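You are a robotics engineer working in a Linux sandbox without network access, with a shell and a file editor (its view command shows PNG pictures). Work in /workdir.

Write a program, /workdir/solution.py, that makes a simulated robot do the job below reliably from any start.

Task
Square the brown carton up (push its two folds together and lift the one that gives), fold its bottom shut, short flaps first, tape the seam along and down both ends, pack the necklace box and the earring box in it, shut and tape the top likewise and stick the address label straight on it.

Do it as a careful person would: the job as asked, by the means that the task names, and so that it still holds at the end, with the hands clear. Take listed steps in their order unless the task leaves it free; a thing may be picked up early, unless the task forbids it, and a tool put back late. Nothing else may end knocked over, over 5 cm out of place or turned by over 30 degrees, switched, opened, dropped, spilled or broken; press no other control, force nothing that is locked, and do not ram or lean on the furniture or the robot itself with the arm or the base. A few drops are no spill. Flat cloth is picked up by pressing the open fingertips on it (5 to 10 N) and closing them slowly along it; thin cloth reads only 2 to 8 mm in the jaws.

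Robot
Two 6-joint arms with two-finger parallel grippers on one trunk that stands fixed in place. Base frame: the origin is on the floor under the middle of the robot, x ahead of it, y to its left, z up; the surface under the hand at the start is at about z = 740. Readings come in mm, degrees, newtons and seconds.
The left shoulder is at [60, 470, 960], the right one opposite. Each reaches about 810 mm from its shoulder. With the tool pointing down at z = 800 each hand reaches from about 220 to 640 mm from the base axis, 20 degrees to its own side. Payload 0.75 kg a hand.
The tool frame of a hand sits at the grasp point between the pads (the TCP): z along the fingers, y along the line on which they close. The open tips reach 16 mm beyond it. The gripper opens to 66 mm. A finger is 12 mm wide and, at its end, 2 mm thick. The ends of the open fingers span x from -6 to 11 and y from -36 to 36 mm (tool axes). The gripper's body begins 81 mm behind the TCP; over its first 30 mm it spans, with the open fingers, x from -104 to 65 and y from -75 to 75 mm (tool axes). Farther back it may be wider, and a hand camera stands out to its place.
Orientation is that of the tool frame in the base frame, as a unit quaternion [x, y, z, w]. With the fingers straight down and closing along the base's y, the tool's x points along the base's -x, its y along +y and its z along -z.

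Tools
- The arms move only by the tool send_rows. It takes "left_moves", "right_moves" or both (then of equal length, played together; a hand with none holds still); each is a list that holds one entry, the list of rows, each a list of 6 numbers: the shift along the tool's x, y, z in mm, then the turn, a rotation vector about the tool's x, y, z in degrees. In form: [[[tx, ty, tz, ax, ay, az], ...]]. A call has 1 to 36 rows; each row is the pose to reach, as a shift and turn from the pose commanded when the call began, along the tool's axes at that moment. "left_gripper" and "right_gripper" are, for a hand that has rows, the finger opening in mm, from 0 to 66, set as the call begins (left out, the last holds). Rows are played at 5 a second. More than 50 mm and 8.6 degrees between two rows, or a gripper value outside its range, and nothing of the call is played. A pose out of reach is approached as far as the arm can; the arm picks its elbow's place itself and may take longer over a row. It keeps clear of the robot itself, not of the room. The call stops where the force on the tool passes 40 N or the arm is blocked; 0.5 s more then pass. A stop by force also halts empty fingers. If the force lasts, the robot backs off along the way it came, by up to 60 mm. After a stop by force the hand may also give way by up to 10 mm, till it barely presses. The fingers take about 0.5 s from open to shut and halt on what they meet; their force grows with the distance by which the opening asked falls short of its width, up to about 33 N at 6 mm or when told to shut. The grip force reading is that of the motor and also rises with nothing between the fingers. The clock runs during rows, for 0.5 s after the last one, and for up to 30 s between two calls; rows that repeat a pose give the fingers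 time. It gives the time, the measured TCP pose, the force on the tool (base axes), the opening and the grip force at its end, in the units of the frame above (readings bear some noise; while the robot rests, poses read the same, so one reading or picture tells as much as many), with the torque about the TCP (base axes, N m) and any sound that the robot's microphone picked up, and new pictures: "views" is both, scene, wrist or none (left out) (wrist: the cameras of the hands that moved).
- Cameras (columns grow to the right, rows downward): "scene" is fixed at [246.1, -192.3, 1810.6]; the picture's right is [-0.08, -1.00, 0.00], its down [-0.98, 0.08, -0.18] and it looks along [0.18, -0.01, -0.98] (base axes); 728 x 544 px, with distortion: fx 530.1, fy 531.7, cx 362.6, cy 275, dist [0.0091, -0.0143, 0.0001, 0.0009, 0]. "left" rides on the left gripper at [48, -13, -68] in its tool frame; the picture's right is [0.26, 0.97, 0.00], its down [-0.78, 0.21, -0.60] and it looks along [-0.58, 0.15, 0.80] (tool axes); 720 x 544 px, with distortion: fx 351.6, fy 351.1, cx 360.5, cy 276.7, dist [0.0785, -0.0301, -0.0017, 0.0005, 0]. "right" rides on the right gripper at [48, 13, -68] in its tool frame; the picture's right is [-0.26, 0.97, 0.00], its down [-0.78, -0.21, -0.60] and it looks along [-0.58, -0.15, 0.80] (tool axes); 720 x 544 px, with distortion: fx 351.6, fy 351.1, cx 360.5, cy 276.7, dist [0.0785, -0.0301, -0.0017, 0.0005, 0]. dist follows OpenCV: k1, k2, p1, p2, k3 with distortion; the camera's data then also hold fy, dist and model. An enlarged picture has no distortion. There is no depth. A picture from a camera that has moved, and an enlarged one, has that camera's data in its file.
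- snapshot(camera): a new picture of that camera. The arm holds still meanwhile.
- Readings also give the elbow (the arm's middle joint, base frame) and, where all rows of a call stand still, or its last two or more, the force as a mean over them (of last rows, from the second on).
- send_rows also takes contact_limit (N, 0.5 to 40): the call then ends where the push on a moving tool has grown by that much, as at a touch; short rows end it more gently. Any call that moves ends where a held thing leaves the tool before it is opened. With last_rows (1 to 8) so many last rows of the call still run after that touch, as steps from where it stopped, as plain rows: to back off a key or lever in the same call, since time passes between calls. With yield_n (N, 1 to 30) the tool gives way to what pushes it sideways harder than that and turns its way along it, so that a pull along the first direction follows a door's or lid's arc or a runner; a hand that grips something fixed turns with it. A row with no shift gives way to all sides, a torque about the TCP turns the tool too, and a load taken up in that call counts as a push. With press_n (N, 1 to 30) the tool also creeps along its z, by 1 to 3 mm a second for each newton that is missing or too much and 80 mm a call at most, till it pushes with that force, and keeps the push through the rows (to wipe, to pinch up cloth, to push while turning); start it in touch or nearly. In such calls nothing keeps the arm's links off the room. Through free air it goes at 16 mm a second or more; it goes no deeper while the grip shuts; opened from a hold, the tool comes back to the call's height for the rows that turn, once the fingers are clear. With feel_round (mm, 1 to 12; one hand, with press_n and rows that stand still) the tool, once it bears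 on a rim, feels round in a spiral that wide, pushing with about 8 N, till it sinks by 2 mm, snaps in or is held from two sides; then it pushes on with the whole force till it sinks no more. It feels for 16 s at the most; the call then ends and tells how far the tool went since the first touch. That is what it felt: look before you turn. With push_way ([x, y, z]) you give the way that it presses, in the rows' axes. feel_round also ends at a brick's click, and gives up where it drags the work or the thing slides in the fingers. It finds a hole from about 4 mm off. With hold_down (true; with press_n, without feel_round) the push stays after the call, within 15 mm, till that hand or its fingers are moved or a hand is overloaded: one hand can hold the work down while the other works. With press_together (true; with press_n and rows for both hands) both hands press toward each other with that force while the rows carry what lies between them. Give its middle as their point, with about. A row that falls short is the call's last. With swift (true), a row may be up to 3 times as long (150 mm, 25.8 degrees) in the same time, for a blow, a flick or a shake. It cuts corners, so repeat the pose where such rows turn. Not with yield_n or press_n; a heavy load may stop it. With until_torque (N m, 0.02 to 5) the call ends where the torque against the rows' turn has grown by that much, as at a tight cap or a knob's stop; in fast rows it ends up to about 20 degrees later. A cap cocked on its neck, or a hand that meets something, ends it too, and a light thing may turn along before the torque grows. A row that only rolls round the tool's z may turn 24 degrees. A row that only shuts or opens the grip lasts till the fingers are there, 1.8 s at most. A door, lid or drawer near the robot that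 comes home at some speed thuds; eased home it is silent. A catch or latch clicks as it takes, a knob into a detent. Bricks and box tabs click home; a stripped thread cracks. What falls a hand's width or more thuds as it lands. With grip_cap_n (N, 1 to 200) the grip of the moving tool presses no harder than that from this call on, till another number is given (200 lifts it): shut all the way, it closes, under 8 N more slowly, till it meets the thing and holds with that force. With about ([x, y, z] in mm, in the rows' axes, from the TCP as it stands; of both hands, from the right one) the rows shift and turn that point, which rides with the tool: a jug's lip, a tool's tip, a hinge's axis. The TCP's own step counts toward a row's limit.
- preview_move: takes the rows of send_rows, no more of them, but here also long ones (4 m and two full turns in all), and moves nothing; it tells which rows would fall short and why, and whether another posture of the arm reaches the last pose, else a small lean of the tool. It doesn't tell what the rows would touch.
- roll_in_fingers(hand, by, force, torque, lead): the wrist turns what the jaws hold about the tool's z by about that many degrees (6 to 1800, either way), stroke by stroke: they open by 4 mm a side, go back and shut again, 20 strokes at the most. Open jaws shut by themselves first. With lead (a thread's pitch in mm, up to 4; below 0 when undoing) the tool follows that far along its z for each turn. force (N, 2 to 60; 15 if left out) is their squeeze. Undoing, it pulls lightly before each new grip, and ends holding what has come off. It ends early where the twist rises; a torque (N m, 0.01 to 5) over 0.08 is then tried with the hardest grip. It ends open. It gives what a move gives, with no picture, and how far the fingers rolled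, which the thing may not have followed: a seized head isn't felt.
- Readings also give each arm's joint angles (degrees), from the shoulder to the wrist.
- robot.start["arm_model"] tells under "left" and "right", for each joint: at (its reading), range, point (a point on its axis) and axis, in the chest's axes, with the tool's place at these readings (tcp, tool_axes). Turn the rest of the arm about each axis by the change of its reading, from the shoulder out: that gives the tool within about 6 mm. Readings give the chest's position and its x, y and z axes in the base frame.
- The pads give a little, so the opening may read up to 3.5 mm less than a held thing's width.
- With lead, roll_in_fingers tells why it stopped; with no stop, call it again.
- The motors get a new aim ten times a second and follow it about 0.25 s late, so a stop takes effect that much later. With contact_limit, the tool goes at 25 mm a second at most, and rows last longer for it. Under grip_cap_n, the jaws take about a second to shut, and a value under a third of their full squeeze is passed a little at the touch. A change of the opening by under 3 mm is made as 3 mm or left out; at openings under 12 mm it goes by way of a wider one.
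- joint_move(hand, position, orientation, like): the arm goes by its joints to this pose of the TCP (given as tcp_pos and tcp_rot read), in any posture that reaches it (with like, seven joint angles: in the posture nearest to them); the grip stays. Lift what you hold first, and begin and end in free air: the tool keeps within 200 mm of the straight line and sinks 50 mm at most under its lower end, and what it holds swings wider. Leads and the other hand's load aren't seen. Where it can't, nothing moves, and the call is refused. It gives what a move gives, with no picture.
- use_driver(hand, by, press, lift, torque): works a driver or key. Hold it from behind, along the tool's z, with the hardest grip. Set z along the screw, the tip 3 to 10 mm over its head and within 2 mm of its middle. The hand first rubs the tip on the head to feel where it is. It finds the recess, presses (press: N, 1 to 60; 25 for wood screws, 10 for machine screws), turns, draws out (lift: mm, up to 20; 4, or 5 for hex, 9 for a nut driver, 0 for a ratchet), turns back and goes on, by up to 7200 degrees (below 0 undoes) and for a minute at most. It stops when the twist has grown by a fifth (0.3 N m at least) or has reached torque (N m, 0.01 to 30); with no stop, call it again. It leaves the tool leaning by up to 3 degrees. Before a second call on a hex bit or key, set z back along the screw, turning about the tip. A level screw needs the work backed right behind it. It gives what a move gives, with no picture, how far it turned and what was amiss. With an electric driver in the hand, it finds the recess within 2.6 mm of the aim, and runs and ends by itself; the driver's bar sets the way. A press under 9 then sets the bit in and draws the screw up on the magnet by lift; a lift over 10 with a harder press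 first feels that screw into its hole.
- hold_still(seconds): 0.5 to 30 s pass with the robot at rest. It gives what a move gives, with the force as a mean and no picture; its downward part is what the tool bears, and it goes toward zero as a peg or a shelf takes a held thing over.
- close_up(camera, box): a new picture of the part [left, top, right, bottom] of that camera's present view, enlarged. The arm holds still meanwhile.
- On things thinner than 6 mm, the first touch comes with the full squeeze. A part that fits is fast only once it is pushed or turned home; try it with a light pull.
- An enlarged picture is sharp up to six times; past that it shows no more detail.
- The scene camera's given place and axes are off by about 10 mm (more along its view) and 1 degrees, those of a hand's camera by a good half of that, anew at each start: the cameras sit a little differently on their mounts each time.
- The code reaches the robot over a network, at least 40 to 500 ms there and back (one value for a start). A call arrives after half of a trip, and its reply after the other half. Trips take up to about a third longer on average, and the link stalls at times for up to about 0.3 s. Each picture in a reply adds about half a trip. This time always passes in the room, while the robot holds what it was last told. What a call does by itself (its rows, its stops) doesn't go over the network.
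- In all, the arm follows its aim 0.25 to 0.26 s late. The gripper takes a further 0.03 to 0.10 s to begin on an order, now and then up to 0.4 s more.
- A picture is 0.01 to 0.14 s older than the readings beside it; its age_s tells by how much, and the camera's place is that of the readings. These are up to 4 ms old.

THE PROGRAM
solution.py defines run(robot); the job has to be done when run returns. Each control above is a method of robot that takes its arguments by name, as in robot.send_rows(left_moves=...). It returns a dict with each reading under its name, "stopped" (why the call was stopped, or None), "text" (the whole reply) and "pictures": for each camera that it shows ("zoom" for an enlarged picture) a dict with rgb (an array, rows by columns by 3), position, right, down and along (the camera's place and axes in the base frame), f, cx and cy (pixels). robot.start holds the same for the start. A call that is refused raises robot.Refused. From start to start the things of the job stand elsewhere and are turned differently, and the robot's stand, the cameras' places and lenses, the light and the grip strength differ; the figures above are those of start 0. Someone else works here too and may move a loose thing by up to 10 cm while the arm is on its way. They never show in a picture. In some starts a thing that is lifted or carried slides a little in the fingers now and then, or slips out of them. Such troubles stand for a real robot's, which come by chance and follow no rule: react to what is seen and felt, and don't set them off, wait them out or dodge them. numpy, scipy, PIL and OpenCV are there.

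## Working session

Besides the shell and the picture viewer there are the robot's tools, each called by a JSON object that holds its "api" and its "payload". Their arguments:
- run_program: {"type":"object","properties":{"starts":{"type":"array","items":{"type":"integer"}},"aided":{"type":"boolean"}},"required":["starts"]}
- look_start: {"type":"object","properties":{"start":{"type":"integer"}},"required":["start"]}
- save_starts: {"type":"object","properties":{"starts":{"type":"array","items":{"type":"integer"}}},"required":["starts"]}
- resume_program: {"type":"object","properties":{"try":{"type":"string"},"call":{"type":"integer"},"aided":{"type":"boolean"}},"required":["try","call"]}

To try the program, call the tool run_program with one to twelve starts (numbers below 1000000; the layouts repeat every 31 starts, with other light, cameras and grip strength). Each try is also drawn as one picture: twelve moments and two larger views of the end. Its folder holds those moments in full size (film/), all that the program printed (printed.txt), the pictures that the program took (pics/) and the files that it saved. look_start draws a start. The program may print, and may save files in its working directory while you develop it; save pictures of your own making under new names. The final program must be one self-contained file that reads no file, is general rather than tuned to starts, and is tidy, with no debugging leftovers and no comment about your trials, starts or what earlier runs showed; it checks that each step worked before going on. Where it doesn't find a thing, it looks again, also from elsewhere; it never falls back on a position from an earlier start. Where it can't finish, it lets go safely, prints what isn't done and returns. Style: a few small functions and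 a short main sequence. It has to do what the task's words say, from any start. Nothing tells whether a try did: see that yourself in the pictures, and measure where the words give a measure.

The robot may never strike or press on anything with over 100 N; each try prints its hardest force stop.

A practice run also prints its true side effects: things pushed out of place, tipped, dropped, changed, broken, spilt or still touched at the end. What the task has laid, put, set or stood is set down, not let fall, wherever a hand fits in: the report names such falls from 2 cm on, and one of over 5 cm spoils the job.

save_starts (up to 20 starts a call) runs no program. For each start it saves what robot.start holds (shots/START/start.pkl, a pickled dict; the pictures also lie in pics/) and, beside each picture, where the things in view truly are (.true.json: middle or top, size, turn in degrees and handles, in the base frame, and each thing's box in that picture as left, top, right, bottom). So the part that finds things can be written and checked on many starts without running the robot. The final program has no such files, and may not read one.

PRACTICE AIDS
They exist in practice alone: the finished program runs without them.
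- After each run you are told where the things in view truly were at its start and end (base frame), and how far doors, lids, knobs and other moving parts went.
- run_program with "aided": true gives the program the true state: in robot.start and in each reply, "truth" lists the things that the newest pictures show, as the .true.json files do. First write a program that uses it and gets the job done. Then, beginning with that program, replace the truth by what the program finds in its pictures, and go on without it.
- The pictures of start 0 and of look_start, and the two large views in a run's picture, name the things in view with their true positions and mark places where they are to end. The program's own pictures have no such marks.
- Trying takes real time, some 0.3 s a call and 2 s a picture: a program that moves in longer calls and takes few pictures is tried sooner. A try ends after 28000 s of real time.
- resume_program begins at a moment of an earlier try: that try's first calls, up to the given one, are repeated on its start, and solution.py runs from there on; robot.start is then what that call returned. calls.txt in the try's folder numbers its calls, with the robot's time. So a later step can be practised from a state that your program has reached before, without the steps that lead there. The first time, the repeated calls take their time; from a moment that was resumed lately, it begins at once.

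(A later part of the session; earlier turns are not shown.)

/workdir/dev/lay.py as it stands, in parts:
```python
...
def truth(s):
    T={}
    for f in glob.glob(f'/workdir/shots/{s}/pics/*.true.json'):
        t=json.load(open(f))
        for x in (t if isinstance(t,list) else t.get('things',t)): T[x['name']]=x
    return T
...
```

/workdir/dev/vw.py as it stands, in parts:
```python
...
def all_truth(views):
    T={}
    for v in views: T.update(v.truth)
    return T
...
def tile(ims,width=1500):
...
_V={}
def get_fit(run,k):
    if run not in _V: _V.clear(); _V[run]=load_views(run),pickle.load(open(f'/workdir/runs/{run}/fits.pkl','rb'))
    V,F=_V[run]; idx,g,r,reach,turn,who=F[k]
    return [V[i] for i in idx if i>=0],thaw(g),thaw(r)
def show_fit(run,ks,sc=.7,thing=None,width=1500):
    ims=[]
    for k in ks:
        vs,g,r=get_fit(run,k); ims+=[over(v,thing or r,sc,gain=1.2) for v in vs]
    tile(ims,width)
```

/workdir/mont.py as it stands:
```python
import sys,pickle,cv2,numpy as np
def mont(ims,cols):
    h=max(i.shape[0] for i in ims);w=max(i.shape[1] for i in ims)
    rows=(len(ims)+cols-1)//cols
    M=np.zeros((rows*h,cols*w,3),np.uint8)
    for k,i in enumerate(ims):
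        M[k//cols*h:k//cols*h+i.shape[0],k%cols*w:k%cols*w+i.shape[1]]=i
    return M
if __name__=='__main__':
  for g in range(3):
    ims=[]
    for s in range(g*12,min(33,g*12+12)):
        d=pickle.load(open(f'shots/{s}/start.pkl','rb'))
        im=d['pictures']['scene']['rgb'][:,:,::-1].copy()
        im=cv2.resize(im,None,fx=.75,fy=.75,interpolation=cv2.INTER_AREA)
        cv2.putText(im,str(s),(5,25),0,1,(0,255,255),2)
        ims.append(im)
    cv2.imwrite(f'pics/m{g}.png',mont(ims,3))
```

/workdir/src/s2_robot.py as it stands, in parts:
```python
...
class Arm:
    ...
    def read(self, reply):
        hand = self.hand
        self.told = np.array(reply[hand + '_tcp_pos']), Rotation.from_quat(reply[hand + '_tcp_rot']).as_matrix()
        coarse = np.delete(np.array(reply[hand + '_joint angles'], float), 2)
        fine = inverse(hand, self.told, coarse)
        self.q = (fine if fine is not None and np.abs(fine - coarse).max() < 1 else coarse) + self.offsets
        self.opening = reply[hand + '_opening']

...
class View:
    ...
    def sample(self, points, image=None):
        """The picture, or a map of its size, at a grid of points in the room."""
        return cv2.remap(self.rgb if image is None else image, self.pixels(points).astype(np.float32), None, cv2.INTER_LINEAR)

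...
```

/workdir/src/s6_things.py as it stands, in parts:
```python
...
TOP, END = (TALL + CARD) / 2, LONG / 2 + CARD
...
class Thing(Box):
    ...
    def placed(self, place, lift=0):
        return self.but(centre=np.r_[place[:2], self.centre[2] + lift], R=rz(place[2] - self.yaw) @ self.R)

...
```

```bash
cd /workdir && for s in 13 5 21; do echo "== $s"; grep -n "SLIDE_SHUT" runs/090_start$s/log.txt | head -1; a=$(grep "SLIDE_SHUT" runs/090_start$s/log.txt | head -1 | cut -d' ' -f1); W=130 ./lg 090_start$s $a $((a+45)) xxxx | cut -c1-120 | head -16; python3 - <<E
import pickle
c=pickle.load(open('runs/090_start$s/cps.pkl','rb'));j=c[max(c)][2]
print({k:v for k,v in j.items() if k.endswith('place')})
E
done
```

```text
== 13
88:289 714s SLIDE_SHUT
289 taped left [-108.5 0 28 ] True view 121
289 == 4 turn the over
289 SLIDE_SHUT
289 plan clasp l 10 (-90,35,180)
289 plan clasp r 14 (110,35,180)
295 F38 e<clasp [392 -83 -49] q0.49 s1.2 rls err [-4.2 3.8 -0.5] yaw 0.5 shear 90/88.3 flaps [90,92,130,92]/[97,91,95,90
311 F40 l<slide_shut [379 -94 -84] q0.46 s2.8 rlsrls err [-4.5 -1.2 -0.5] yaw 0.5 flaps [108,89,130,92]/[97,90,-,90]
311 SLIDE_SHUT
311 plan clasp l 14 (-90,35,0)
311 plan clasp r 15 (95,35,180)
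318 F41 e<clasp [381 -91 -84] q0.37 s1.6 rls err [-3.1 3 -0.5] yaw 0.2 shear 90/88.3 flaps [114,89,130,89]/[97,90,95,90]
333 F43 l<slide_shut [378 -93 -84] q0.46 s2.9 rlsrls err [-3.3 -1 -0.5] yaw 0.8 flaps [108,92,130,92]/[97,90,-,90]
333 SLIDE_SHUT
333 plan clasp l 14 (-90,35,0)
333 plan clasp r 15 (95,35,180)
{'squaring_place': array([ 426.11428571, -231.91428571,  -86.71461862]), 'bottom_place': array([395., -85., -50.]), 'top_place': array([395., -40., -50.]), 'turning_place': array([410., -90., -86.]), 'raising_place': array([ 470., -460.,   32.])}
== 5
113:403 1138s SLIDE_SHUT
403 taped left [-108.5 0 28 ] True view 163
403 == 4 turn the over
403 SLIDE_SHUT
403 plan clasp l 7 (-90,35,180)
403 plan clasp r 13 (110,35,180)
409 F52 e<clasp [392 -79 -49] q0.55 s1.6 rls err [1.8 0.7 -0.5] yaw -0.3 shear 92/87.9 flaps [90,92,130,92]/[98,90,97,90
425 F54 l<slide_shut [455 -209 -83] q0.56 s2.5 rlsrls err [2.9 -4.5 -0.5] yaw 0.3 flaps [99,92,121,80]/[98,90,97,90]
425 SLIDE_SHUT
425 plan clasp l 14 (-75,45,0)
425 plan clasp r 15 (95,35,180)
431 F55 e<clasp [453 -201 -83] q0.52 s1.6 rls err [1 6.5 -0.5] yaw 0.3 shear 92/87.9 flaps [99,92,121,80]/[98,90,97,90]
446 F57 l<slide_shut [456 -211 -84] q0.56 s2.5 rlsrls err [3.5 -4.7 -0.5] yaw 0.2 flaps [99,89,121,80]/[98,90,97,90]
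446 SLIDE_SHUT
446 plan clasp l 14 (-75,45,0)
446 plan clasp r 15 (95,35,180)
{'squaring_place': array([ 465., -260.,  -80.]), 'bottom_place': array([395., -85., -50.]), 'top_place': array([395., -50., -50.]), 'turning_place': array([ 410., -210.,  -86.]), 'raising_place': array([ 470., -460.,   32.])}
== 21
115:414 1262s SLIDE_SHUT
414 taped left [-108.5 0 28 ] True view 171
414 == 4 turn the over
414 SLIDE_SHUT
414 plan clasp l 7 (-90,35,180)
414 plan clasp r 13 (110,35,180)
420 F54 e<clasp [394 -123 -47] q0.52 s1.3 rls err [4 0.4 -0.5] yaw 0.2 shear 90/88.2 flaps [90,92,90,92]/[97,90,96,90]
436 F56 l<slide_shut [448 -204 -84] q0.51 s2.4 rlsrls err [5.9 1.3 -0.5] yaw 0.2 flaps [90,92,90,92]/[96,90,96,90]
436 SLIDE_SHUT
436 plan clasp l 14 (-90,35,0)
436 plan clasp r 15 (95,35,180)
442 F57 e<clasp [446 -206 -84] q0.54 s1.9 rls err [3.8 0.3 -0.5] yaw -0.1 shear 90/88.1 flaps [90,92,90,92]/[96,90,96,90
457 F59 l<slide_shut [448 -209 -84] q0.52 s2.4 rlsrls err [7.1 -3.1 -0.5] yaw -0 flaps [90,92,90,92]/[96,90,96,90]
457 SLIDE_SHUT
457 plan clasp l 14 (-90,35,180)
457 plan clasp r 15 (95,35,180)
{'squaring_place': array([ 450., -280.,  -60.]), 'bottom_place': array([ 395., -125.,  -50.]), 'top_place': array([365., -60., -50.]), 'turning_place': array([ 410., -210.,  -86.]), 'raising_place': array([ 470., -460.,   32.])}
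```

```bash
cd /workdir && for s in 5 21; do echo "== $s"; a=$(grep "== 2" runs/090_start$s/log.txt | head -1 | cut -d' ' -f1); b=$(grep "== 3" runs/090_start$s/log.txt | head -1 | cut -d' ' -f1); W=125 ./lg 090_start$s $a $b | grep -v "e<" ; done
```

```text
== 5
102 F13 l<set_item_down neckla [346 256 -90] q0.75 s1.6 rs err [0.8 -0.4 0 ]
102 == 2 square the up
102 DRAG_FLAT
117 F15 l<drag_flat [475 -252 -77] q0.43 s2.4 rls err [-0.6 -0.5 -0.2] yaw 0.7 tilt 0 flaps [0,0,0,0]/[-,-,-,-]
117 SQUARE_UP
143 F17 l<square_up [440 -180 -86] q0.33 s2.5 rls err [-3.4 -5.2 7.2] yaw -1.7 tilt 0 flaps [0,0,0,0]/[1,0,-,-]
143 SQUARE_UP
172 F20 l<square_up [443 -178 -82] q0.45 s2.6 rlsrls err [-1.7 5.8 3.1] yaw 0.7 tilt 0 flaps [0,0,0,0]/[1,0,-,-]
172 SQUARE_UP
200 F23 l<square_up [444 -186 -81] q0.45 s2.6 rlsrls err [-1.7 6.1 3.1] yaw 0.1 tilt 0 flaps [0,0,0,0]/[1,0,-,-]
200 TROUBLE Trouble('square up did not work') ['square_carton:2079']
203 views 84 {'brown carton': ([436,-130,742],-81,0),'necklace box': ([345,256,755],180,0),'earring box': ([459,254,757],141,
203 RECOVER
208 F24 recover [447 -191 -81] q0.47 s2.4 rls err [1.4 0.5 -0.2] yaw -0.1 tilt 0 flaps [0,0,0,0]/[1,0,-,-]
210 F25 recover tape g [491 -622 1] q0.68 s1.8 ls no truth
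212 F26 recover neckla [346 256 -90] q0.75 s1.4 rs err [0.8 -0.4 0 ]
214 F27 recover earrin [457 254 51] q0.87 s1.9 rs err [-1.9 0.1 -0.2]
214 SQUARE_UP
239 F29 l<square_up [438 -138 -81] q0.55 s2.7 rls err [-1.1 1.1 -0 ] yaw 0.9 tilt 0 flaps [0,0,0,0]/[1,0,-,-]
239 == 3 fold and tape the bottom
239 STAND_UP
== 21
102 F13 l<set_item_down neckla [398 150 -45] q0.90 s2 rs err [4.6 -0.2 -0.5]
102 == 2 square the up
102 DRAG_FLAT
117 F15 l<drag_flat [455 -281 -59] q0.48 s2.3 rls err [6.6 -0.5 -0.2] yaw 0.6 tilt 0 flaps [0,0,0,0]/[-,-,-,-]
117 SQUARE_UP
145 F18 l<square_up [454 -282 -59] q0.49 s2.3 rlsrls err [6.3 -0.4 -0.2] yaw 0.6 tilt 0 flaps [0,0,0,0]/[-,-,-,-]
145 SQUARE_UP
173 F21 l<square_up [455 -282 -59] q0.47 s2.3 rlsrls err [6.7 -0.2 -0.2] yaw 0.6 tilt 0 flaps [0,0,0,0]/[-,-,-,-]
173 SQUARE_UP
201 F24 l<square_up [454 -282 -59] q0.48 s2.3 rlsrls err [6.4 -0.4 -0.2] yaw 0.6 tilt 0 flaps [0,0,0,0]/[-,-,-,-]
201 TROUBLE Trouble('square up did not work') ['square_carton:2079']
204 views 88 {'brown carton': ([410,-217,742],-60,0),'necklace box': ([393,150,755],45,0),'earring box': ([521,131,757],166,0
204 RECOVER
209 F25 recover [455 -282 -59] q0.48 s2.4 rls err [6.7 -0.8 -0.2] yaw 0.6 tilt 0 flaps [0,0,0,0]/[-,-,-,-]
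211 F26 recover tape g [546 -724 -0] q0.68 s1.1 ls no truth
213 F27 recover neckla [398 149 -46] q0.89 s2 rs err [4.6 -0.9 -1 ]
216 F28 recover earrin [525 131 76] q0.89 s2.8 rls err [4.1 -0.3 0 ]
216 SQUARE_UP
241 F30 l<square_up [419 -227 -60] q0.60 s2.2 rls err [5.2 -2.9 -0.2] yaw 0.2 tilt 0 flaps [0,0,0,0]/[0,0,0,-]
241 == 3 fold and tape the bottom
241 STAND_UP
```

```bash
cd /workdir && ls runs/090_start21 | head -20; awk '$1>=117 && $1<=241' runs/090_start21/log.txt | grep -v recover | cut -c1-200 | sed 's/flaps.*//' ; awk '$1>=117 && $1<=241' runs/090_start5/log.txt | grep -v recover | cut -c1-200 | sed 's/flaps.*//'; sed -n 118,146p runs/090_start21/calls.txt | cut -c1-220
```

```text
calls.txt
cps.pkl
film
film.png
fits.pkl
log.txt
pics
printed.txt
solution.py
views.pkl
117 342s   F15 leave<drag_flat carton [ 455. -281.  -59.] q0.48 s2.3 rls err [ 6.6 -0.5 -0.2] yaw 0.6 tilt 0 shear 4/None 
117 342s SQUARE_UP
117 342s     plan square_up l -18 ()
117 342s     plan square_up r 25 ()
122 360s   F16 engage<square_up carton [ 452. -283.  -60.] q0.44 s2.3 rls err [ 4.  -1.6  2.5] yaw 0.4 tilt 0 shear 4/2.0 
145 420s   F18 leave<square_up carton [ 454. -282.  -59.] q0.49 s2.3 rlsrls err [ 6.3 -0.4 -0.2] yaw 0.6 tilt 0 shear 4/None 
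145 420s SQUARE_UP
145 420s     plan square_up l -18 ()
145 420s     plan square_up r 25 ()
150 451s   F19 engage<square_up carton [ 452. -283.  -60.] q0.45 s2.3 rls err [ 4.1 -1.6  2.5] yaw 0.4 tilt 0 shear 4/2.0 
173 510s   F21 leave<square_up carton [ 455. -282.  -59.] q0.47 s2.3 rlsrls err [ 6.7 -0.2 -0.2] yaw 0.6 tilt 0 shear 4/None 
173 510s SQUARE_UP
173 510s     plan square_up l -18 ()
173 510s     plan square_up r 25 ()
178 540s   F22 engage<square_up carton [ 452. -283.  -60.] q0.44 s2.2 rls err [ 4.3 -1.7  2.5] yaw 0.4 tilt 0 shear 4/2.0 
201 599s   F24 leave<square_up carton [ 454. -282.  -59.] q0.48 s2.3 rlsrls err [ 6.4 -0.4 -0.2] yaw 0.6 tilt 0 shear 4/None 
201 599s TROUBLE Trouble('square up did not work') ['square_carton:2079']
204 599s   views 88 {'brown carton': ([410.0, -217.0, 742.0], -60.0, 0), 'necklace box': ([393.0, 150.0, 755.0], 45.0, 0), 'earring box': ([521.0, 131.0, 757.0], 166.0, 0)}
204 599s RECOVER
216 620s SQUARE_UP
216 620s     plan square_up l -18 ()
216 620s     plan square_up r 25 ()
221 659s   F29 engage<square_up carton [ 452. -284.  -60.] q0.46 s2.3 rls err [ 3.9 -2.1 -0.1] yaw 0.3 tilt 0 shear 2/2.0 
241 719s   F30 leave<square_up carton [ 419. -227.  -60.] q0.60 s2.2 rls err [ 5.2 -2.9 -0.2] yaw 0.2 tilt 0 shear 92/None 
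241 719s == 3 fold and tape the bottom
241 719s STAND_UP
241 719s     plan move_by_flap r 3 (0,-20,20,-1)
117 307s   F15 leave<drag_flat carton [ 475. -252.  -77.] q0.43 s2.4 rls err [-0.6 -0.5 -0.2] yaw 0.7 tilt 0 shear 2/None 
117 307s SQUARE_UP
117 307s     plan square_up l 9 ()
117 307s     plan square_up r 21 ()
123 326s   F16 engage<square_up carton [ 477. -252.  -77.] q0.49 s2.1 rls err [ 1.8 -0.  -0.1] yaw 0.7 tilt 0 shear 2/2.0 
143 384s   F17 leave<square_up carton [ 440. -180.  -86.] q0.33 s2.5 rls err [-3.4 -5.2  7.2] yaw -1.7 tilt 0 shear 40/None 
143 384s SQUARE_UP
143 384s     plan square_up l -1 ()
143 384s     plan square_up r 25 ()
149 410s   F18 engage<square_up carton [ 443. -176.  -84.] q0.45 s2.1 rls err [-0.6 -0.8  3.1] yaw -0.2 tilt 0 shear 36/32.7 
172 465s   F20 leave<square_up carton [ 443. -178.  -82.] q0.45 s2.6 rlsrls err [-1.7  5.8  3.1] yaw 0.7 tilt 0 shear 36/None 
172 465s SQUARE_UP
172 465s     plan square_up l 4 ()
172 465s     plan square_up r 25 ()
177 493s   F21 engage<square_up carton [ 444. -184.  -82.] q0.46 s2.2 rls err [-0.2 -0.1  3.1] yaw 0.5 tilt 0 shear 36/32.8 
200 547s   F23 leave<square_up carton [ 444. -186.  -81.] q0.45 s2.6 rlsrls err [-1.7  6.1  3.1] yaw 0.1 tilt 0 shear 36/None 
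200 547s TROUBLE Trouble('square up did not work') ['square_carton:2079']
203 547s   views 84 {'brown carton': ([436.0, -130.0, 742.0], -81.0, 0), 'necklace box': ([345.0, 256.0, 755.0], 180.0, 0), 'earring box': ([459.0, 254.0, 757.0], 141.0, 0)}
203 547s RECOVER
214 566s SQUARE_UP
214 566s     plan square_up l 12 ()
214 566s     plan square_up r 25 ()
219 603s   F28 engage<square_up carton [ 447. -192.  -81.] q0.51 s2.1 rls err [ 1.4  0.4 -0.2] yaw -0.1 tilt 0 shear 33/32.9 
239 658s   F29 leave<square_up carton [ 438. -138.  -81.] q0.55 s2.7 rls err [-1.1  1.1 -0. ] yaw 0.9 tilt 0 shear 92/None 
239 658s == 3 fold and tape the bottom
239 658s STAND_UP
239 658s     plan move_by_flap r 0 (0,-20,-20,-1)
118 355.3 s send_rows
119 360.0 s send_rows
120 360.5 s close_up
121 361.3 s close_up
122 362.0 s close_up
123 369.6 s send_rows
124 371.0 s send_rows
125 372.5 s send_rows
126 374.0 s send_rows
127 375.4 s send_rows
128 379.9 s send_rows
129 383.0 s send_rows
130 387.1 s send_rows
131 389.1 s send_rows
132 392.6 s send_rows
133 397.7 s send_rows
134 403.7 s hold_still
135 407.2 s send_rows
136 409.0 s send_rows
137 410.8 s send_rows
138 416.7 s send_rows
139 420.0 s send_rows
140 420.5 s close_up
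141 421.3 s close_up
142 422.1 s close_up
143 434.0 s close_up
144 434.7 s close_up
145 435.5 s close_up
146 446.3 s send_rows
```

```bash
cd /workdir && for s in 2 0 11 9; do echo "== $s"; grep -E "seat|roll|TROUBLE|TAPE_|RECOVER|PUT_GUN|tape_|MOVED" runs/090_start$s/log.txt | grep -v "  plan" | sed -e 's/  */ /g; s/\[ /[/g; s/ flaps.*//; s/shear.*//; s/truth.*//' | cut -c1-135 | head -${N:-26}; done
```

```text
== 2
199 530s TAPE_FAR_HALF
241 639s seat [9.6 0. 14. ] turn 6.2 q0.58 s1.4 err in gun [1.5 4.2 -5.8] 
243 639s F32 tape_far_half<shut_and_tape carton [397. -83. -48.] q0.50 s0.6 ls err [-7.7 -0.1 -1.2] yaw -0.3 tilt 90 
244 651s roll (102, 64.25) rips 3 e [2.4 -2.4 -5.2]
246 659s roll (120.5, 46) rips 1 e [-3.1 -3.4 2.9]
247 664s roll (122.5, 2) rips 2 e [-2.1 -0.2 0.3]
252 679s F33 leave<tape_far_half carton [393. -78. -49.] q0.48 s2.0 ls err [-6.9 1.3 -0.5] yaw -0.3 tilt 90 
252 679s TAPE_NEAR_HALF
255 688s F34 engage<tape_near_half carton [387. -85. -54.] q0.32 s1.2 ls err [-15.4 -3.8 -0.5] yaw -4.5 tilt 90 
255 688s TROUBLE Lost('the carton is not seen') ['shut_and_tape:2093', 'tape_near_half:1931', 'engage:1269', '_logged_measure:2285', 'm
258 688s RECOVER
269 706s PUT_GUN_DOWN
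280 740s TAPE_FAR_HALF
305 797s seat [2.5 -0. 10. ] turn 4.6 q0.58 s1.4 err in gun [-4.7 3.9 -5.6] 
307 797s F43 tape_far_half<shut_and_tape carton [405. -93. -50.] q0.46 s0.8 ls err [3. -12.5 -1.2] yaw -0.7 tilt 90 
308 809s roll (102, 64.25) rips 3 e [2.5 -1.6 -9.1]
310 817s roll (120.5, 46) rips 1 e [-6.8 -2. 5.9]
311 821s roll (122.5, 2) rips 0 e [-4. -3.7 17.9]
313 826s roll (120.5, 46) rips 0 e [-8.2 -2.2 2.6]
314 830s roll (122.5, 2) rips 2 e [-2.8 0. 0.2]
319 845s F44 leave<tape_far_half carton [391. -75. -50.] q0.53 s2.0 ls err [-6.8 1.5 -0.5] yaw 0.3 tilt 90 
319 845s TAPE_NEAR_HALF
322 857s F45 engage<tape_near_half carton [388. -74. -50.] q0.50 s1.1 ls err [-11.7 3.7 -0.5] yaw 0.4 tilt 90 
330 874s seat [-6.1 -0. 12.9] turn 4.3 q0.39 s0.8 err in gun [-15.6 10.7 -6.3] 
331 880s roll (-120.5, 4) rips 0 e [2.8 -1.9 -0. ]
332 884s roll (-122.5, 46) rips 1 e [1. 0.7 0.7]
== 0
107 258s TROUBLE Trouble('the necklace box is not between the fingers') ['make_room:2067', 'clear_the_way:1438', 'pick_item:1393']
110 258s RECOVER
118 270s MOVED necklace box [387.5 12.9 29.7] [437.0, 112.0, 755.0] 120.0 0
301 753s TAPE_FAR_HALF
340 859s seat [-0.1 -0. 12.1] turn 5.8 q0.54 s1.0 err in gun [-8.9 -1.8 -5.3] 
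342 859s F46 tape_far_half<shut_and_tape carton [387. -82. -49.] q0.56 s1.1 ls err [-3.2 -2.2 -0.5] yaw -0.7 tilt 90 
343 871s roll (102, 64.25) rips 4 e [-5.5 -0.9 5. ]
345 879s roll (120.5, 46) rips 1 e [0.9 -3.2 0.7]
346 883s roll (122.5, 2) rips 2 e [-2.2 -0.1 -2.5]
351 899s F47 leave<tape_far_half carton [388. -76. -48.] q0.60 s2.0 ls err [-2. -3.8 -0.5] yaw 0.1 tilt 90 
351 899s TAPE_NEAR_HALF
354 910s F48 engage<tape_near_half carton [388. -76. -49.] q0.63 s1.4 ls err [-2.7 -2.2 -0.5] yaw -0.7 tilt 90 
362 927s seat [9.7 -0. 19.3] turn 11.3 q0.35 s0.3 err in gun [1.7 4.3 -0.4] 
363 932s roll (-120.5, 4) rips 1 e [1. -3.8 2.8]
363 932s TROUBLE NoWay('the right hand does not reach [293. 32. 1160.]') ['shut_and_tape:2093', 'tape_near_half:1937', 'roll_on_wall:18
366 932s RECOVER
386 973s PUT_GUN_DOWN
401 1032s TROUBLE Lost('the tape gun is not seen') ['recover:2172', 'put_down:2158', 'put_gun_down:1846', 'release_gun:1815', 'leave:12
404 1032s RECOVER
428 1044s TROUBLE NoWay('the left hand has no room to work') ['shut_and_tape:2083', 'bring_carton:2073', 'slide_shut:1653', 'clasp:1632
== 11
202 496s TAPE_FAR_HALF
237 594s seat [2.4 0. 7.8] turn 4.1 q0.60 s1.4 err in gun [-0.4 4.7 -5.9] 
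239 594s F31 tape_far_half<shut_and_tape carton [408. -95. -49.] q0.41 s0.8 ls err [-0.5 -8.4 -2. ] yaw 0.5 tilt 89 
240 605s roll (102, 64.25) rips 3 e [-4.2 -2. 2.2]
242 613s roll (120.5, 46) rips 0 e [-6.6 -1.2 1.7]
243 617s roll (122.5, 2) rips 2 e [-3.6 -0.2 -0.8]
248 632s F32 leave<tape_far_half carton [405. -86. -49.] q0.64 s2.0 ls err [-8.1 0.6 -0.5] yaw 0.7 tilt 90 
248 632s TAPE_NEAR_HALF
251 642s F33 engage<tape_near_half carton [405. -86. -49.] q0.60 s0.8 ls err [-8.3 0.2 -0.5] yaw 0.7 tilt 90 
259 658s seat [2.4 0. 7.8] turn 4.1 q0.24 s0.8 err in gun [-4.8 13.4 -12.1] 
259 658s TROUBLE Dropped('the tape gun is not seen in the hand') ['shut_and_tape:2093', 'tape_near_half:1936', 'see_gun_seat:2314', 'se
262 658s RECOVER
273 673s PUT_GUN_DOWN
285 709s TAPE_FAR_HALF
305 750s TROUBLE Dropped('stopped in row 16 (right hand): the held thing left the tool') ['shut_and_tape:2091', 'tape_far_half:1904', '
308 750s RECOVER
327 769s TAPE_FAR_HALF
352 836s seat [1. 0. 5.6] turn 4.7 q0.61 s1.4 err in gun [-1.4 4.9 -5.6] 
354 836s F50 tape_far_half<shut_and_tape carton [404. -79. -51.] q0.45 s0.9 ls err [-6.8 4.6 -2.2] yaw -2.3 tilt 89 
355 847s roll (102, 64.25) rips 4 e [-5.7 -2.5 4.5]
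357 855s roll (120.5, 46) rips 1 e [0.8 -3.9 1.7]
358 859s roll (122.5, 2) rips 1 e [-1.4 -0.9 0.2]
363 874s F51 leave<tape_far_half carton [399. -82. -52.] q0.62 s2.0 ls err [-8.9 1.3 -0.5] yaw 0.2 tilt 90 
363 874s TAPE_NEAR_HALF
366 885s F52 engage<tape_near_half carton [400. -82. -51.] q0.56 s0.8 ls err [-8.1 1.7 -0.5] yaw 1.3 tilt 90 
372 899s seat [5. -0. 11.] turn 12.4 q0.46 s0.7 err in gun [-1.5 7.8 -6.3] 
== 9
233 644s TAPE_FAR_HALF
271 754s seat [3.8 0. 9. ] turn 3.6 q0.74 s1.4 err in gun [-2.2 -1.2 0.9] 
273 754s F35 tape_far_half<shut_and_tape carton [396. -92. -48.] q0.69 s0.8 ls err [4.1 -2.8 -1.5] yaw 0.4 tilt 90 
274 767s roll (102, 64.25) rips 3 e [-1.4 -1.4 0.7]
276 775s roll (120.5, 46) rips 1 e [-3.8 -2.6 2.4]
277 780s roll (122.5, 2) rips 2 e [-3.1 -0.6 -1.1]
282 795s F36 leave<tape_far_half carton [396. -87. -47.] q0.72 s2.0 ls err [3.8 -2.6 -0.5] yaw 0.4 tilt 90 
282 795s TAPE_NEAR_HALF
285 807s F37 engage<tape_near_half carton [395. -84. -46.] q0.69 s0.7 ls err [1.1 0.4 -0.5] yaw 0.6 tilt 90 
290 822s seat [-1.8 -0. 14.7] turn -8.3 q0.35 s1.0 err in gun [-7.8 2.6 0.6] 
291 828s roll (-120.5, 4) rips 0 e [-2.2 -3. 0.4]
292 833s roll (-122.5, 46) rips 0 e [-0.6 -0. -0.9]
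294 838s roll (-120.5, 4) rips 0 e [-0.3 -2.4 0.6]
295 842s roll (-122.5, 46) rips 1 e [-0.6 -0.9 -1.3]
297 848s roll (-120.5, 4) rips 0 e [0.9 -3. -0.5]
298 852s roll (-122.5, 46) rips 1 e [-0.7 -0.4 -0.4]
303 861s F39 tape_near_half<shut_and_tape carton [393. -82. -47.] q0.69 s1.2 ls err [2.7 -2.2 -0.5] yaw 0.5 tilt 90 
309 880s roll (30, 64.25) rips 1 e [-2.5 -2.7 -4. ]
310 885s PUT_GUN_DOWN
325 916s TROUBLE Trouble('a part of the seam has no tape') ['shut_and_tape:2098']
328 916s RECOVER
341 928s TAPE_FAR_HALF
367 1009s seat [4.6 0. -6.2] turn 6.4 q0.74 s1.2 err in gun [-5.6 -0. 1.2] 
369 1009s F50 tape_far_half<shut_and_tape carton [392. -82. -47.] q0.61 s0.8 ls err [3.5 -2.4 -2. ] yaw 0.3 tilt 90 
370 1022s roll (102, 64.25) rips 3 e [-3.4 -3. 4.6]
370 1022s TROUBLE NoWay('the right hand does not reach [582. -260. 1129.]') ['shut_and_tape:2091', 'tape_far_half:1910', 'roll:2308', '
```

```bash
cd /workdir && cat dev/vw.py && cat dev/dry.py | head -80
```

```text
import sys,glob,pickle,cv2
sys.path.insert(0,'/workdir')
from mont import mont
import re,json
for f in sorted(glob.glob('/workdir/src/s[0-9]_*.py')): exec(compile(open(f).read(),f,'exec'))
np.set_printoptions(precision=1, suppress=True, linewidth=200)
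def load_views(run):
    d=glob.glob(f'/workdir/runs/{run}')[0]; L=pickle.load(open(d+'/views.pkl','rb'))
    fs=sorted(glob.glob(d+'/pics/*.png'),key=lambda f:int(f.split('/')[-1].split('_')[0]))
    fs=[f for f in fs if not f.split('/')[-1].startswith('000')][-len(L):] if len(L) else []
    out=[]
    for f,s in zip(fs,L):
        v=View.__new__(View); vars(v).update(s); v.file=f; v.rgb=np.ascontiguousarray(cv2.imread(f)[...,::-1]); out.append(v)
        j=json.load(open(f[:-4]+'.json')) if not hasattr(v,'lens') else None
        if j is None: v.K=np.array([[v.focal[0],0,v.middle[0]],[0,v.focal[1],v.middle[1]],Z])
        else: v.lens=np.array(j.get('dist',np.zeros(5)),float)
        v.rgb=cv2.undistort(v.rgb,v.K,v.lens)
        assert f.endswith(('zoom' if v.zoom else v.camera)+'.png'),(f,v.camera)
    return out
def draw(v,lines=(),dots=None,sc=1,gain=1,text=None,col=(255,255,0)):
    im=cv2.convertScaleAbs(cv2.resize(v.rgb[...,::-1],None,fx=sc,fy=sc,interpolation=cv2.INTER_AREA if sc<1 else cv2.INTER_CUBIC),alpha=gain)
    for L in lines:
        uv=(v.pixels(np.array(L,float))+.5)*sc-.5
        if np.abs(uv).max()<5e3: cv2.polylines(im,[np.round(uv*8).astype(np.int32)],False,col,1,cv2.LINE_AA,3)
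    if dots is not None:
        for u in np.round((v.pixels(dots)+.5)*sc-.5).astype(int): cv2.circle(im,tuple(int(x) for x in u),1,col,-1)
    if text is not None: cv2.putText(im,str(text),(4,16),0,.55,(0,255,255),2)
    return im
def save(ims,cols): cv2.imwrite('/workdir/pics/a.png',mont(ims,cols))
def all_truth(views):
    T={}
    for v in views: T.update(v.truth)
    return T
def over(v,thing,sc=1,crop=True,gain=1,pad=15):
    pts,kinds,w=thing.sketch().marks(v,thing.place); P=pts[kinds<DIRECTIONS]
    im=cv2.convertScaleAbs(cv2.resize(v.rgb[...,::-1],None,fx=sc,fy=sc,interpolation=cv2.INTER_AREA if sc<1 else cv2.INTER_CUBIC),alpha=gain)
    uv=np.round((v.pixels(P)+.5)*sc-.5).astype(int); ok=(uv>=0).all(1)&(uv<im.shape[1::-1]).all(1)
    for u in uv[ok]: cv2.rectangle(im,(int(u[0]),int(u[1])),(int(u[0])+1,int(u[1])+1),(255,255,0),-1)
    if crop and ok.any(): lo=np.maximum(uv[ok].min(0)-pad,0); hi=uv[ok].max(0)+pad; im=im[lo[1]:hi[1],lo[0]:hi[0]]
    return im
def tile(ims,width=1500):
    rows=[[]]
    for im in ims:
        if sum(i.shape[1]+4 for i in rows[-1])+im.shape[1]>width and rows[-1]: rows.append([])
        rows[-1].append(im)
    out=np.zeros((sum(max(i.shape[0] for i in r)+4 for r in rows),max(sum(i.shape[1]+4 for i in r) for r in rows),3),np.uint8); y=0
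    for r in rows:
        x=0
        for i in r: out[y:y+i.shape[0],x:x+i.shape[1]]=i; x+=i.shape[1]+4
        y+=max(i.shape[0] for i in r)+4
    cv2.imwrite('/workdir/pics/a.png',out)
def thaw(o):
    if isinstance(o, dict) and '__c' in o:
        c = globals()[o['__c']]; n = c.__new__(c); vars(n).update(thaw(o['v'])); return n
    if isinstance(o, dict): return {k: thaw(v) for k, v in o.items()}
    if isinstance(o, list): return [thaw(v) for v in o]
    return o
_V={}
def get_fit(run,k):
    if run not in _V: _V.clear(); _V[run]=load_views(run),pickle.load(open(f'/workdir/runs/{run}/fits.pkl','rb'))
    V,F=_V[run]; idx,g,r,reach,turn,who=F[k]
    return [V[i] for i in idx if i>=0],thaw(g),thaw(r)
def show_fit(run,ks,sc=.7,thing=None,width=1500):
    ims=[]
    for k in ks:
        vs,g,r=get_fit(run,k); ims+=[over(v,thing or r,sc,gain=1.2) for v in vs]
    tile(ims,width)
import os,sys,glob,pickle,time,traceback
for f in sorted(glob.glob('/workdir/src/s[0-9]_*.py')): exec(compile(open(f).read(),f,'exec'))
np.set_printoptions(precision=0, suppress=True, linewidth=200)
L=pickle.load(open('/workdir/dev/layouts.pkl','rb'))
EDGE={0:(250,250),1:(250,300),2:(250,300),3:(250,250),4:(250,300),5:(250,300),6:(250,300),7:(200,350),8:(250,300),9:(300,250),10:(300,350),11:(350,350),12:(300,300),13:(300,250),14:(250,300),15:(200,350),16:(300,350),17:(250,300),18:(250,300),19:(300,300),20:(300,250),21:(300,200),22:(250,400),23:(300,250),24:(250,350),25:(250,350),26:(300,250),27:(250,400),28:(250,300),29:(300,400),30:(250,300)}
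GUNS={1:(435,-432,17),8:(486,-464,2),23:(569,-560,5),7:(424,-465,16),28:(457,-449,7),17:(483,-457,9),2:(480,-460,5),4:(480,-460,5),5:(470,-460,5),9:(530,-520,5),30:(480,-460,5),15:(440,-450,10),3:(470,-500,10)}
class Fake:
    Refused=OSError
    def __init__(s,n): s.start=pickle.load(open(f'/workdir/shots/{n}/start.pkl','rb'))
def play(self,commands,grips=None):
    for h,c in commands.items(): a=self.arms[h]; a.q=a.goal; a.command=c[-1]; J.rows+=len(c)/len(commands)
    for h,o in (grips or {}).items():
        fn=sys._getframe(2).f_code.co_name; self.arms[h].opening=o if o else {'pick_item':48,'grip_gun':22,'move_by_flap':3}.get(fn,0)
    J.calls+=1
    if 'roll' in (sys._getframe(3).f_code.co_name,): self.sounds+=['rip']*3
Bot.play=play
def jump(self,hand,q=None): a=self.arms[hand]; a.goal=a.q=a.q if q is None else q; a.command=a.aim
Bot.jump=jump; Bot.wait=lambda s,t:None
_order=Arm.order
def order(self,q,load=np.zeros(6)):
    r=_order(self,q,load); J.k+=1
    if J.k%2==0 and J.things:
        fs=[]; f=sys._getframe(1)
        while f: fs.append(f.f_code.co_name); f=f.f_back
        fn=next((n for n in fs if n not in ('order','follow','go','<dictcomp>','<listcomp>','together','roll','dab','swing','settle')),'?')
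        if fn!='travel':
            ld=skin(self.cargo()) if self.held else None
            groups={n:t.boxes() for n,t in J.things.items()}; groups['fixed']=J.fixed; groups['mate']=bulk(J.bot.arms[other(self.hand)])
            for n,b in groups.items():
                if n=='carton' and (fn not in ('tape_far_half','tape_near_half','roll_on_wall','roll_on_top','take_gun','put_gun_down','grip_gun','slide_gun','peel_label','lay_label','press_label','rise','pick_item','set_item_down')): continue
                if n=='mate' and len(sys._getframe(1).f_locals.get('steps') or sys._getframe(2).f_locals.get('steps') or [])>1: continue
                if n in ('necklace box','earring box') and fn=='pick_item' or n=='tape gun' and fn in ('take_gun','put_gun_down','grip_gun','slide_gun','rise'): continue
                c=clearances(self.hand,q,self.opening,b,None if n=='carton' and 'roll' in fs or n=='fixed' and fn in('put_gun_down','take_gun','set_item_down','pick_item') else ld,True).min()
                k=(fn,self.hand[0],n[:6]); J.hits[k]=min(J.hits.get(k,99),c+(5 if fn=='rise' else 0))
    return r
Arm.order=order
def measure(self,*g): self.things[g[0].name]=g[0]; self.looks+=1; return g[0]
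_drag=drag_flat
def drag_flat(job,*a):
    job.hits['sweep',]=clearance(blend(job.carton,job.squaring_place,np.linspace(.1,1,10)),job.room('carton')[len(SURROUNDINGS):]); _drag(job,*a)
_slide=slide_gun
def slide_gun(job,gun,place):
    job.hits['gunsweep',]=min(job.hits.get(('gunsweep',),99),clearance(blend(gun,place,np.linspace(.1,1,10)),job.room('tape gun')[len(SURROUNDINGS):])); return _slide(job,gun,place)
Job.measure=measure
def see_gun_seat(job): pass
def get_ready(job):
    l=L[job.n]
    for h in SIDE: job.bot.jump(h,WATCH[h])
    job.front,job.left_edge=EDGE[job.n][0]-5,EDGE[job.n][1]
    lf=l['leaflet']; job.leaflet=Box((lf[0]+20,lf[1],873),leaflet_axes(lf[2]),(500,305,10)); job.fixed+=[job.leaflet,span((175,job.left_edge+50,TABLE),(1100,1100,830))]
    gun=job.gun0=Gun().placed(GUNS.get(job.n,l['gun']))
    for t in (Feeder().placed(l['feeder']),gun,ITEMS[0].placed(l['necklace']),ITEMS[1].placed(l['earring']),Carton().resting().placed(l['carton'])): job.things[t.name]=t
STEPS[0]=('look',get_ready)
def is_packed(job,item): job.withdraw(); job.packed.add(item.name); return True
def is_taped(job,hand,middle,along):
    if hand:
        carton,outward=job.carton,X*np.sign(middle[0]); target=carton.at(*middle)
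        job.peer(hand,target,[target+rz(turn)@carton.R@outward*230+Z*220 for turn in (0,-20,-35,-50,-65)])
    return True
_init=Plan.__init__
def init(self,*a,**k):
    _init(self,*a,**k); f=sys._getframe(1)
    while f.f_code.co_name in ('planner','<lambda>','engage','push_plan','fold_plan','<listcomp>'): f=f.f_back
    J.plans.append((f.f_code.co_name,self.hand[0],round(self.score),tuple(x for x in self.key if not isinstance(x,Box))))
Plan.__init__=init
def dry(n,verbose=False):
    global J
    J=Job(Fake(n)); J.n=n; J.k=J.rows=J.calls=J.looks=0; J.hits={}; J.plans=[]; t0=time.time(); out=''
    for what,step in STEPS[:int(os.environ.get('LAST',99))]:
        try: step(J)
        except Trouble as e:
            tb=[f.name for f in traceback.extract_tb(e.__traceback__)][1:]; out=f'FAIL {what}: {e} {tb[-5:]}'; break
    print(n,'sq',J.squaring_place,'b',J.bottom_place,'top',J.top_place,'t',J.turning_place,'park'*int(J.gun_rest.place[1]!=J.gun0.place[1]),'staged',sum(p[0]=='set_item_down' for p in J.plans),f'{time.time()-t0:.0f}s',out)
    low={}
    for p in J.plans:
        if p[2]<-4: low[p[:2]]=min(low.get(p[:2],0),p[2])
    print('     low',{f'{k[0]}.{k[1]}':v for k,v in low.items()},'hits',{'.'.join(k):round(v) for k,v in J.hits.items() if v<3})
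    if verbose:
        print('calls',J.calls,'rows',J.rows,'looks',J.looks)
        for p in J.plans: print('   ',p)
```

```bash
cd /workdir && python3 - <<'E'
exec(open('/workdir/dev/vw.py').read())
show_fit('090_start5',[55,57],sc=.8,width=1500)
E
```

```text
(no output)
```

View /workdir/pics/a.png

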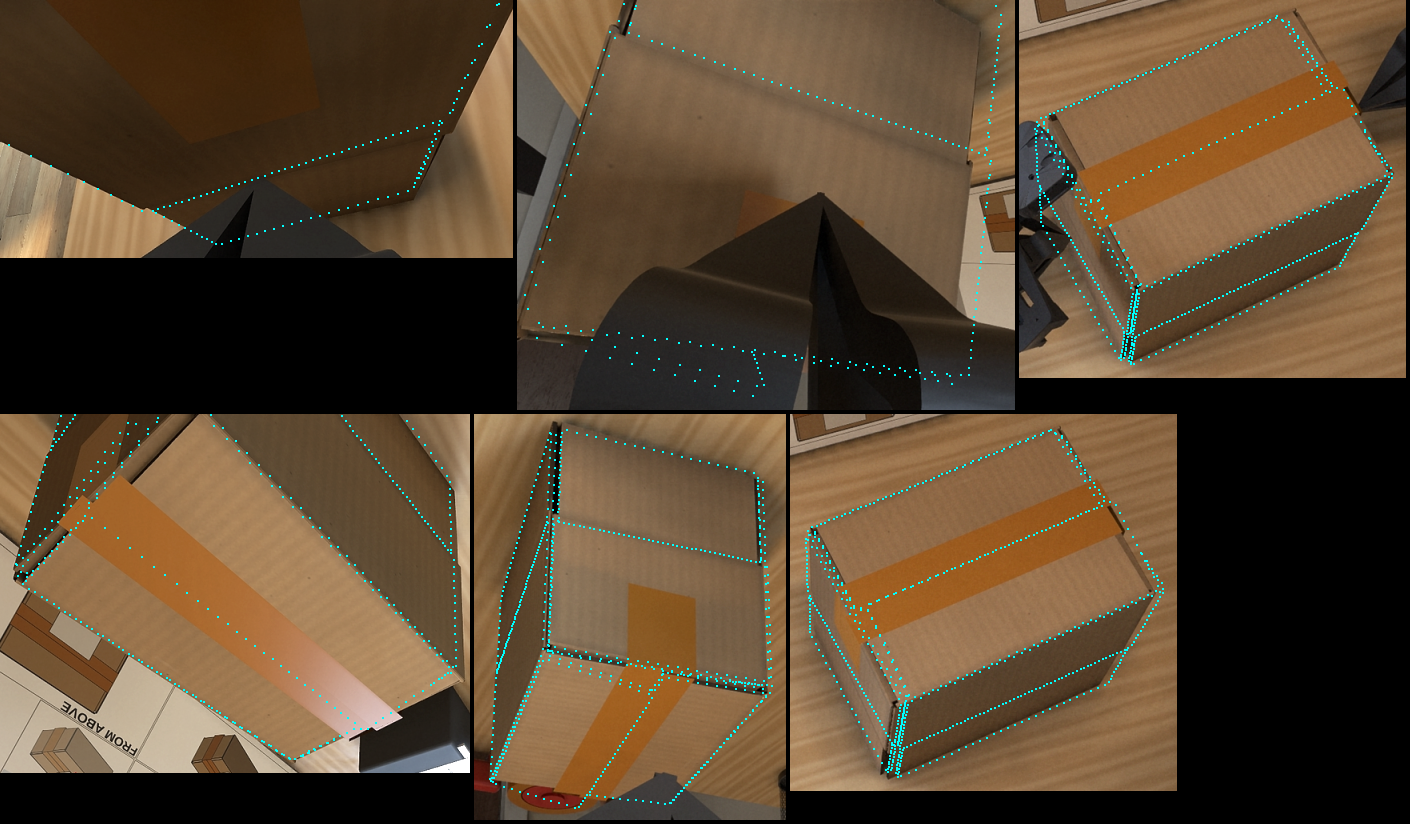

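```bash
cd /workdir && python3 - <<'E'
exec(open('/workdir/dev/vw.py').read())
vs,g,r=get_fit('090_start5',57)
T=all_truth(vs)
for k,t in T.items():
    if 'flap' in k or 'wall' in k or 'carton' in k: print(k,{a:b for a,b in t.items() if a in('centre','size','pivot','now','yaw')})
print(r.place)
# rectified top view from scene and left/right cams
ims=[]
c=r.placed(r.place+[-1,5,0])
for v in vs:
    xs=np.arange(-120,120,.25); ys=np.arange(-90,90,.25)
    P=np.stack(np.broadcast_arrays(xs[None],ys[:,None],TOP),-1)
    im=v.sample(c.centre+P@c.R.T)[...,::-1].copy()
    for x in range(-110,111,5):
        u=int((x+120)*4); cv2.line(im,(u,0),(u,14 if x%10==0 else 7),(0,255,255),1); cv2.line(im,(u,250),(u,264 if x%10==0 else 257),(0,255,255),1)
    for y in range(-80,81,5):
        u=int((y+90)*4); cv2.line(im,(0,u),(14 if y%10==0 else 7,u),(0,255,255),1)
    if v.camera!='left': ims.append(np.hstack([im[:,:180],im[:,-180:]]))
tile([cv2.resize(i,None,fx=1.3,fy=1.3) for i in ims],1500)
E
```

```text
brown carton {'centre': [377.0, -214.0, 866.0], 'size': [210.0, 101.0, 4.0], 'yaw': -84.0}
front bottom flap {'centre': [415.0, -210.0, 917.0], 'pivot': [377.0, -214.0, 917.0], 'now': 90.5}
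right bottom flap {'centre': [462.0, -278.0, 908.0], 'pivot': [464.0, -316.0, 913.0], 'now': 97.6}
right wall {'centre': [464.0, -316.0, 866.0], 'pivot': [389.0, -319.0, 866.0], 'now': 87.9}
back bottom flap {'centre': [492.0, -208.0, 917.0], 'pivot': [530.0, -204.0, 917.0], 'now': 90.5}
left bottom flap {'centre': [446.0, -141.0, 908.0], 'pivot': [443.0, -103.0, 913.0], 'now': 97.3}
[ 456.1 -211.2  -83.8]
```

View /workdir/pics/a.png

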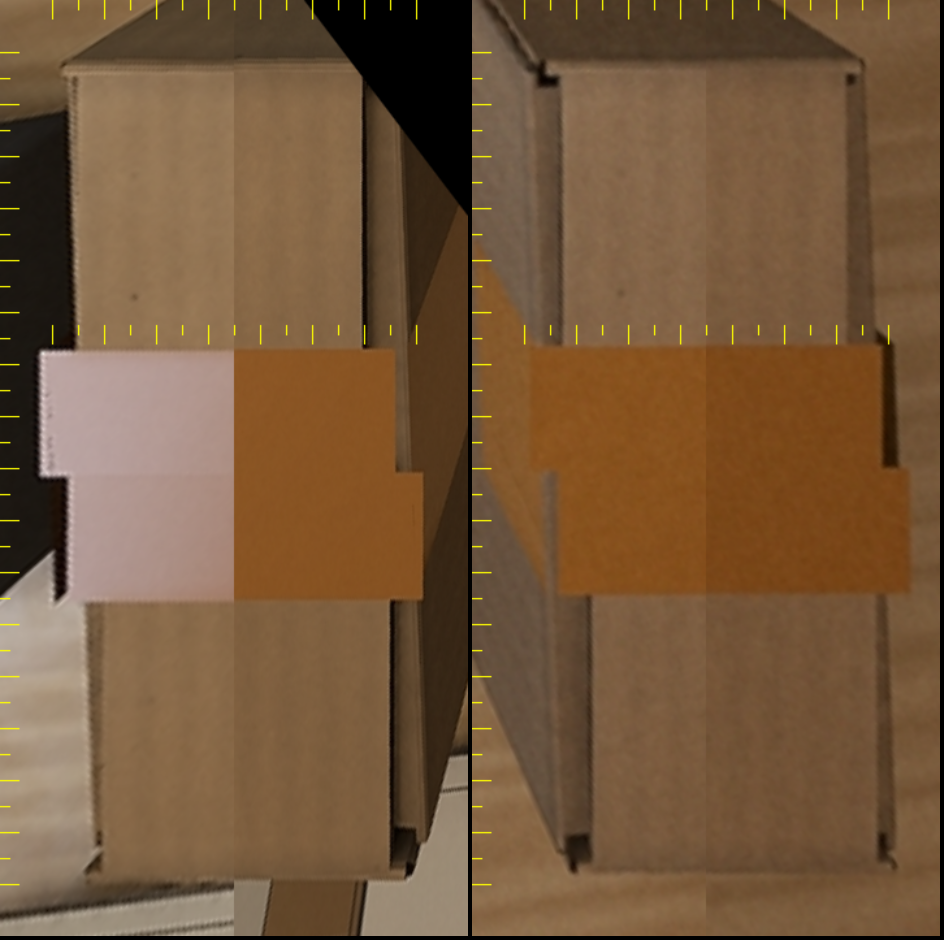

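```bash
cd /workdir && W=140 ./lg 090_start0 55 135 | sed 's/ flaps.*//' ; sed -n 98,108p runs/090_start0/calls.txt; grep -h MOVED runs/090_*/log.txt | head; grep -i -B1 -A1 "broken" runs/090_start9/printed.txt | head; ls runs/090_start9/pics | tail -2
```

```text
58 F7 search<survey earrin [369 171 55] q0.86 s2 rs err [-0.1 -1.8 -0.1]
64 F9 search<survey [381 -234 -82] q0.46 s2.2 rls err [-3.6 -3.8 -0.2] yaw -0.6 tilt 0
64 edges 241 247
64 == 1 make room
64 GRIP_GUN
68 F10 e<grip_gun tape g [425 -496 -7] q0.74 s2.5 rls err [-9.8 -4.9 0.6]
80 F11 l<release_gun tape g [494 -675 2] q0.72 s1.8 ls no truth
80 PICK_ITEM earring box
84 F12 e<pick_item earrin [371 171 55] q0.90 s1.9 rls err [2.4 -1.6 -0.1]
89 SET_ITEM_DOWN
97 F13 l<set_item_down earrin [341 213 0] q0.87 s1.6 rs err [3 -0.9 -1 ]
97 PICK_ITEM necklace box
101 F14 e<pick_item neckla [388 13 30] q0.73 s1.6 rls err [-5.5 -11.1 -0.3]
107 TROUBLE Trouble('the necklace box is not between the fingers') ['make_room:2067','clear_the_way:1438','pick_item:1393']
110 views 57 {'brown carton': ([374,-156,742],-81,0),'necklace box': ([437,112,755],120,0),'earring box': ([338,214,757],91,0)}
110 RECOVER
118 F15 recover [381 -234 -82] q0.44 s2.2 rls err [-3.6 -3.8 -0.2] yaw -0.6 tilt 0
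118 MOVED necklace box [387.5 12.9 29.7] [437,112,755] 120 0
120 F16 recover tape g [491 -672 0] q0.73 s0.9 ls no truth
126 F18 recover neckla [438 108 29] q0.94 s2.5 rlsrls err [0.9 -4.5 -0.8]
128 F19 recover earrin [341 213 0] q0.85 s1.6 rs err [2.6 -0.9 -1 ]
128 PICK_ITEM necklace box
132 F20 e<pick_item neckla [438 109 29] q0.91 s1.8 rls err [0.5 -3 -0.8]
98 247.2 s send_rows
99 247.5 s close_up
100 247.8 s close_up
101 248.2 s close_up
102 251.6 s send_rows
103 252.7 s send_rows
104 253.8 s send_rows
105 255.0 s send_rows
106 256.6 s send_rows
107 258.1 s send_rows
108 258.3 s snapshot
118 270s   MOVED necklace box [387.5  12.9  29.7] [437.0, 112.0, 755.0] 120.0 0
531 1386s   MOVED necklace box [408.1 -29.6 -48.9] [292.0, 196.0, 755.0] -90.0 0
527_right.json
527_right.png
```

```bash
cd /workdir && python3 - <<'E'
exec(open('/workdir/dev/vw.py').read())
vs,g,r=get_fit('090_start0',14)
for v in vs: print(v.camera,v.t,v.truth.get('necklace box',{}).get('centre'))
V=_V['090_start0'][0]
for i in range(30,62):
    t=V[i].truth.get('necklace box')
    if t: print(i,V[i].call,V[i].camera,t['centre'],t['yaw'],end=' | ')
show_fit('090_start0',[14],sc=1)
E
tail -5 runs/090_start9/printed.txt; grep -h "MOVED" runs/090_*/log.txt | wc -l
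```

```text
right 247.2 [393.0, 24.0, 755.0]
left 247.2 [393.0, 24.0, 755.0]
scene 247.2 [393.0, 24.0, 755.0]
30 51 right [393.0, 24.0, 755.0] 120.0 | 31 52 left [393.0, 24.0, 755.0] 120.0 | 32 53 scene [393.0, 24.0, 755.0] 120.0 | 33 54 scene [393.0, 24.0, 755.0] 120.0 | 34 55 left [393.0, 24.0, 755.0] 120.0 | 35 56 right [393.0, 24.0, 755.0] 120.0 | 36 57 right [393.0, 24.0, 755.0] 120.0 | 37 58 scene [393.0, 24.0, 755.0] 120.0 | 38 59 scene [393.0, 24.0, 755.0] 120.0 | 39 60 left [393.0, 24.0, 755.0] 120.0 | 40 61 right [393.0, 24.0, 755.0] 120.0 | 41 62 right [393.0, 24.0, 755.0] 120.0 | 42 63 left [393.0, 24.0, 755.0] 120.0 | 43 64 scene [393.0, 24.0, 755.0] 120.0 | 44 66 right [393.0, 24.0, 755.0] 120.0 | 45 67 left [393.0, 24.0, 755.0] 120.0 | 46 68 scene [393.0, 24.0, 755.0] 120.0 | 47 79 left [393.0, 24.0, 755.0] 120.0 | 48 80 scene [393.0, 24.0, 755.0] 120.0 | 49 82 right [393.0, 24.0, 755.0] 120.0 | 50 83 left [393.0, 24.0, 755.0] 120.0 | 51 84 scene [393.0, 24.0, 755.0] 120.0 | 52 96 right [393.0, 24.0, 755.0] 120.0 | 53 97 scene [393.0, 24.0, 755.0] 120.0 | 54 99 right [393.0, 24.0, 755.0] 120.0 | 55 100 left [393.0, 24.0, 755.0] 120.0 | 56 101 scene [393.0, 24.0, 755.0] 120.0 | 57 108 scene [437.0, 112.0, 755.0] 120.0 | 58 109 left [437.0, 112.0, 755.0] 120.0 | 59 110 right [437.0, 112.0, 755.0] 120.0 | 60 116 right [437.0, 112.0, 755.0] 120.0 | 61 117 left [437.0, 112.0, 755.0] 120.0 |   call 370 ['roll', 'roll', 'go', 'follow']
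Trying again: the right hand does not reach [ 582. -260. 1129.].
  call 475 ['shut_and_tape']
FAILED 3 fold and tape the bottom Trouble('a part of the seam has no tape')
calls 478 robot s 1303 real s 3709 cpu 274 MB 410
2
```

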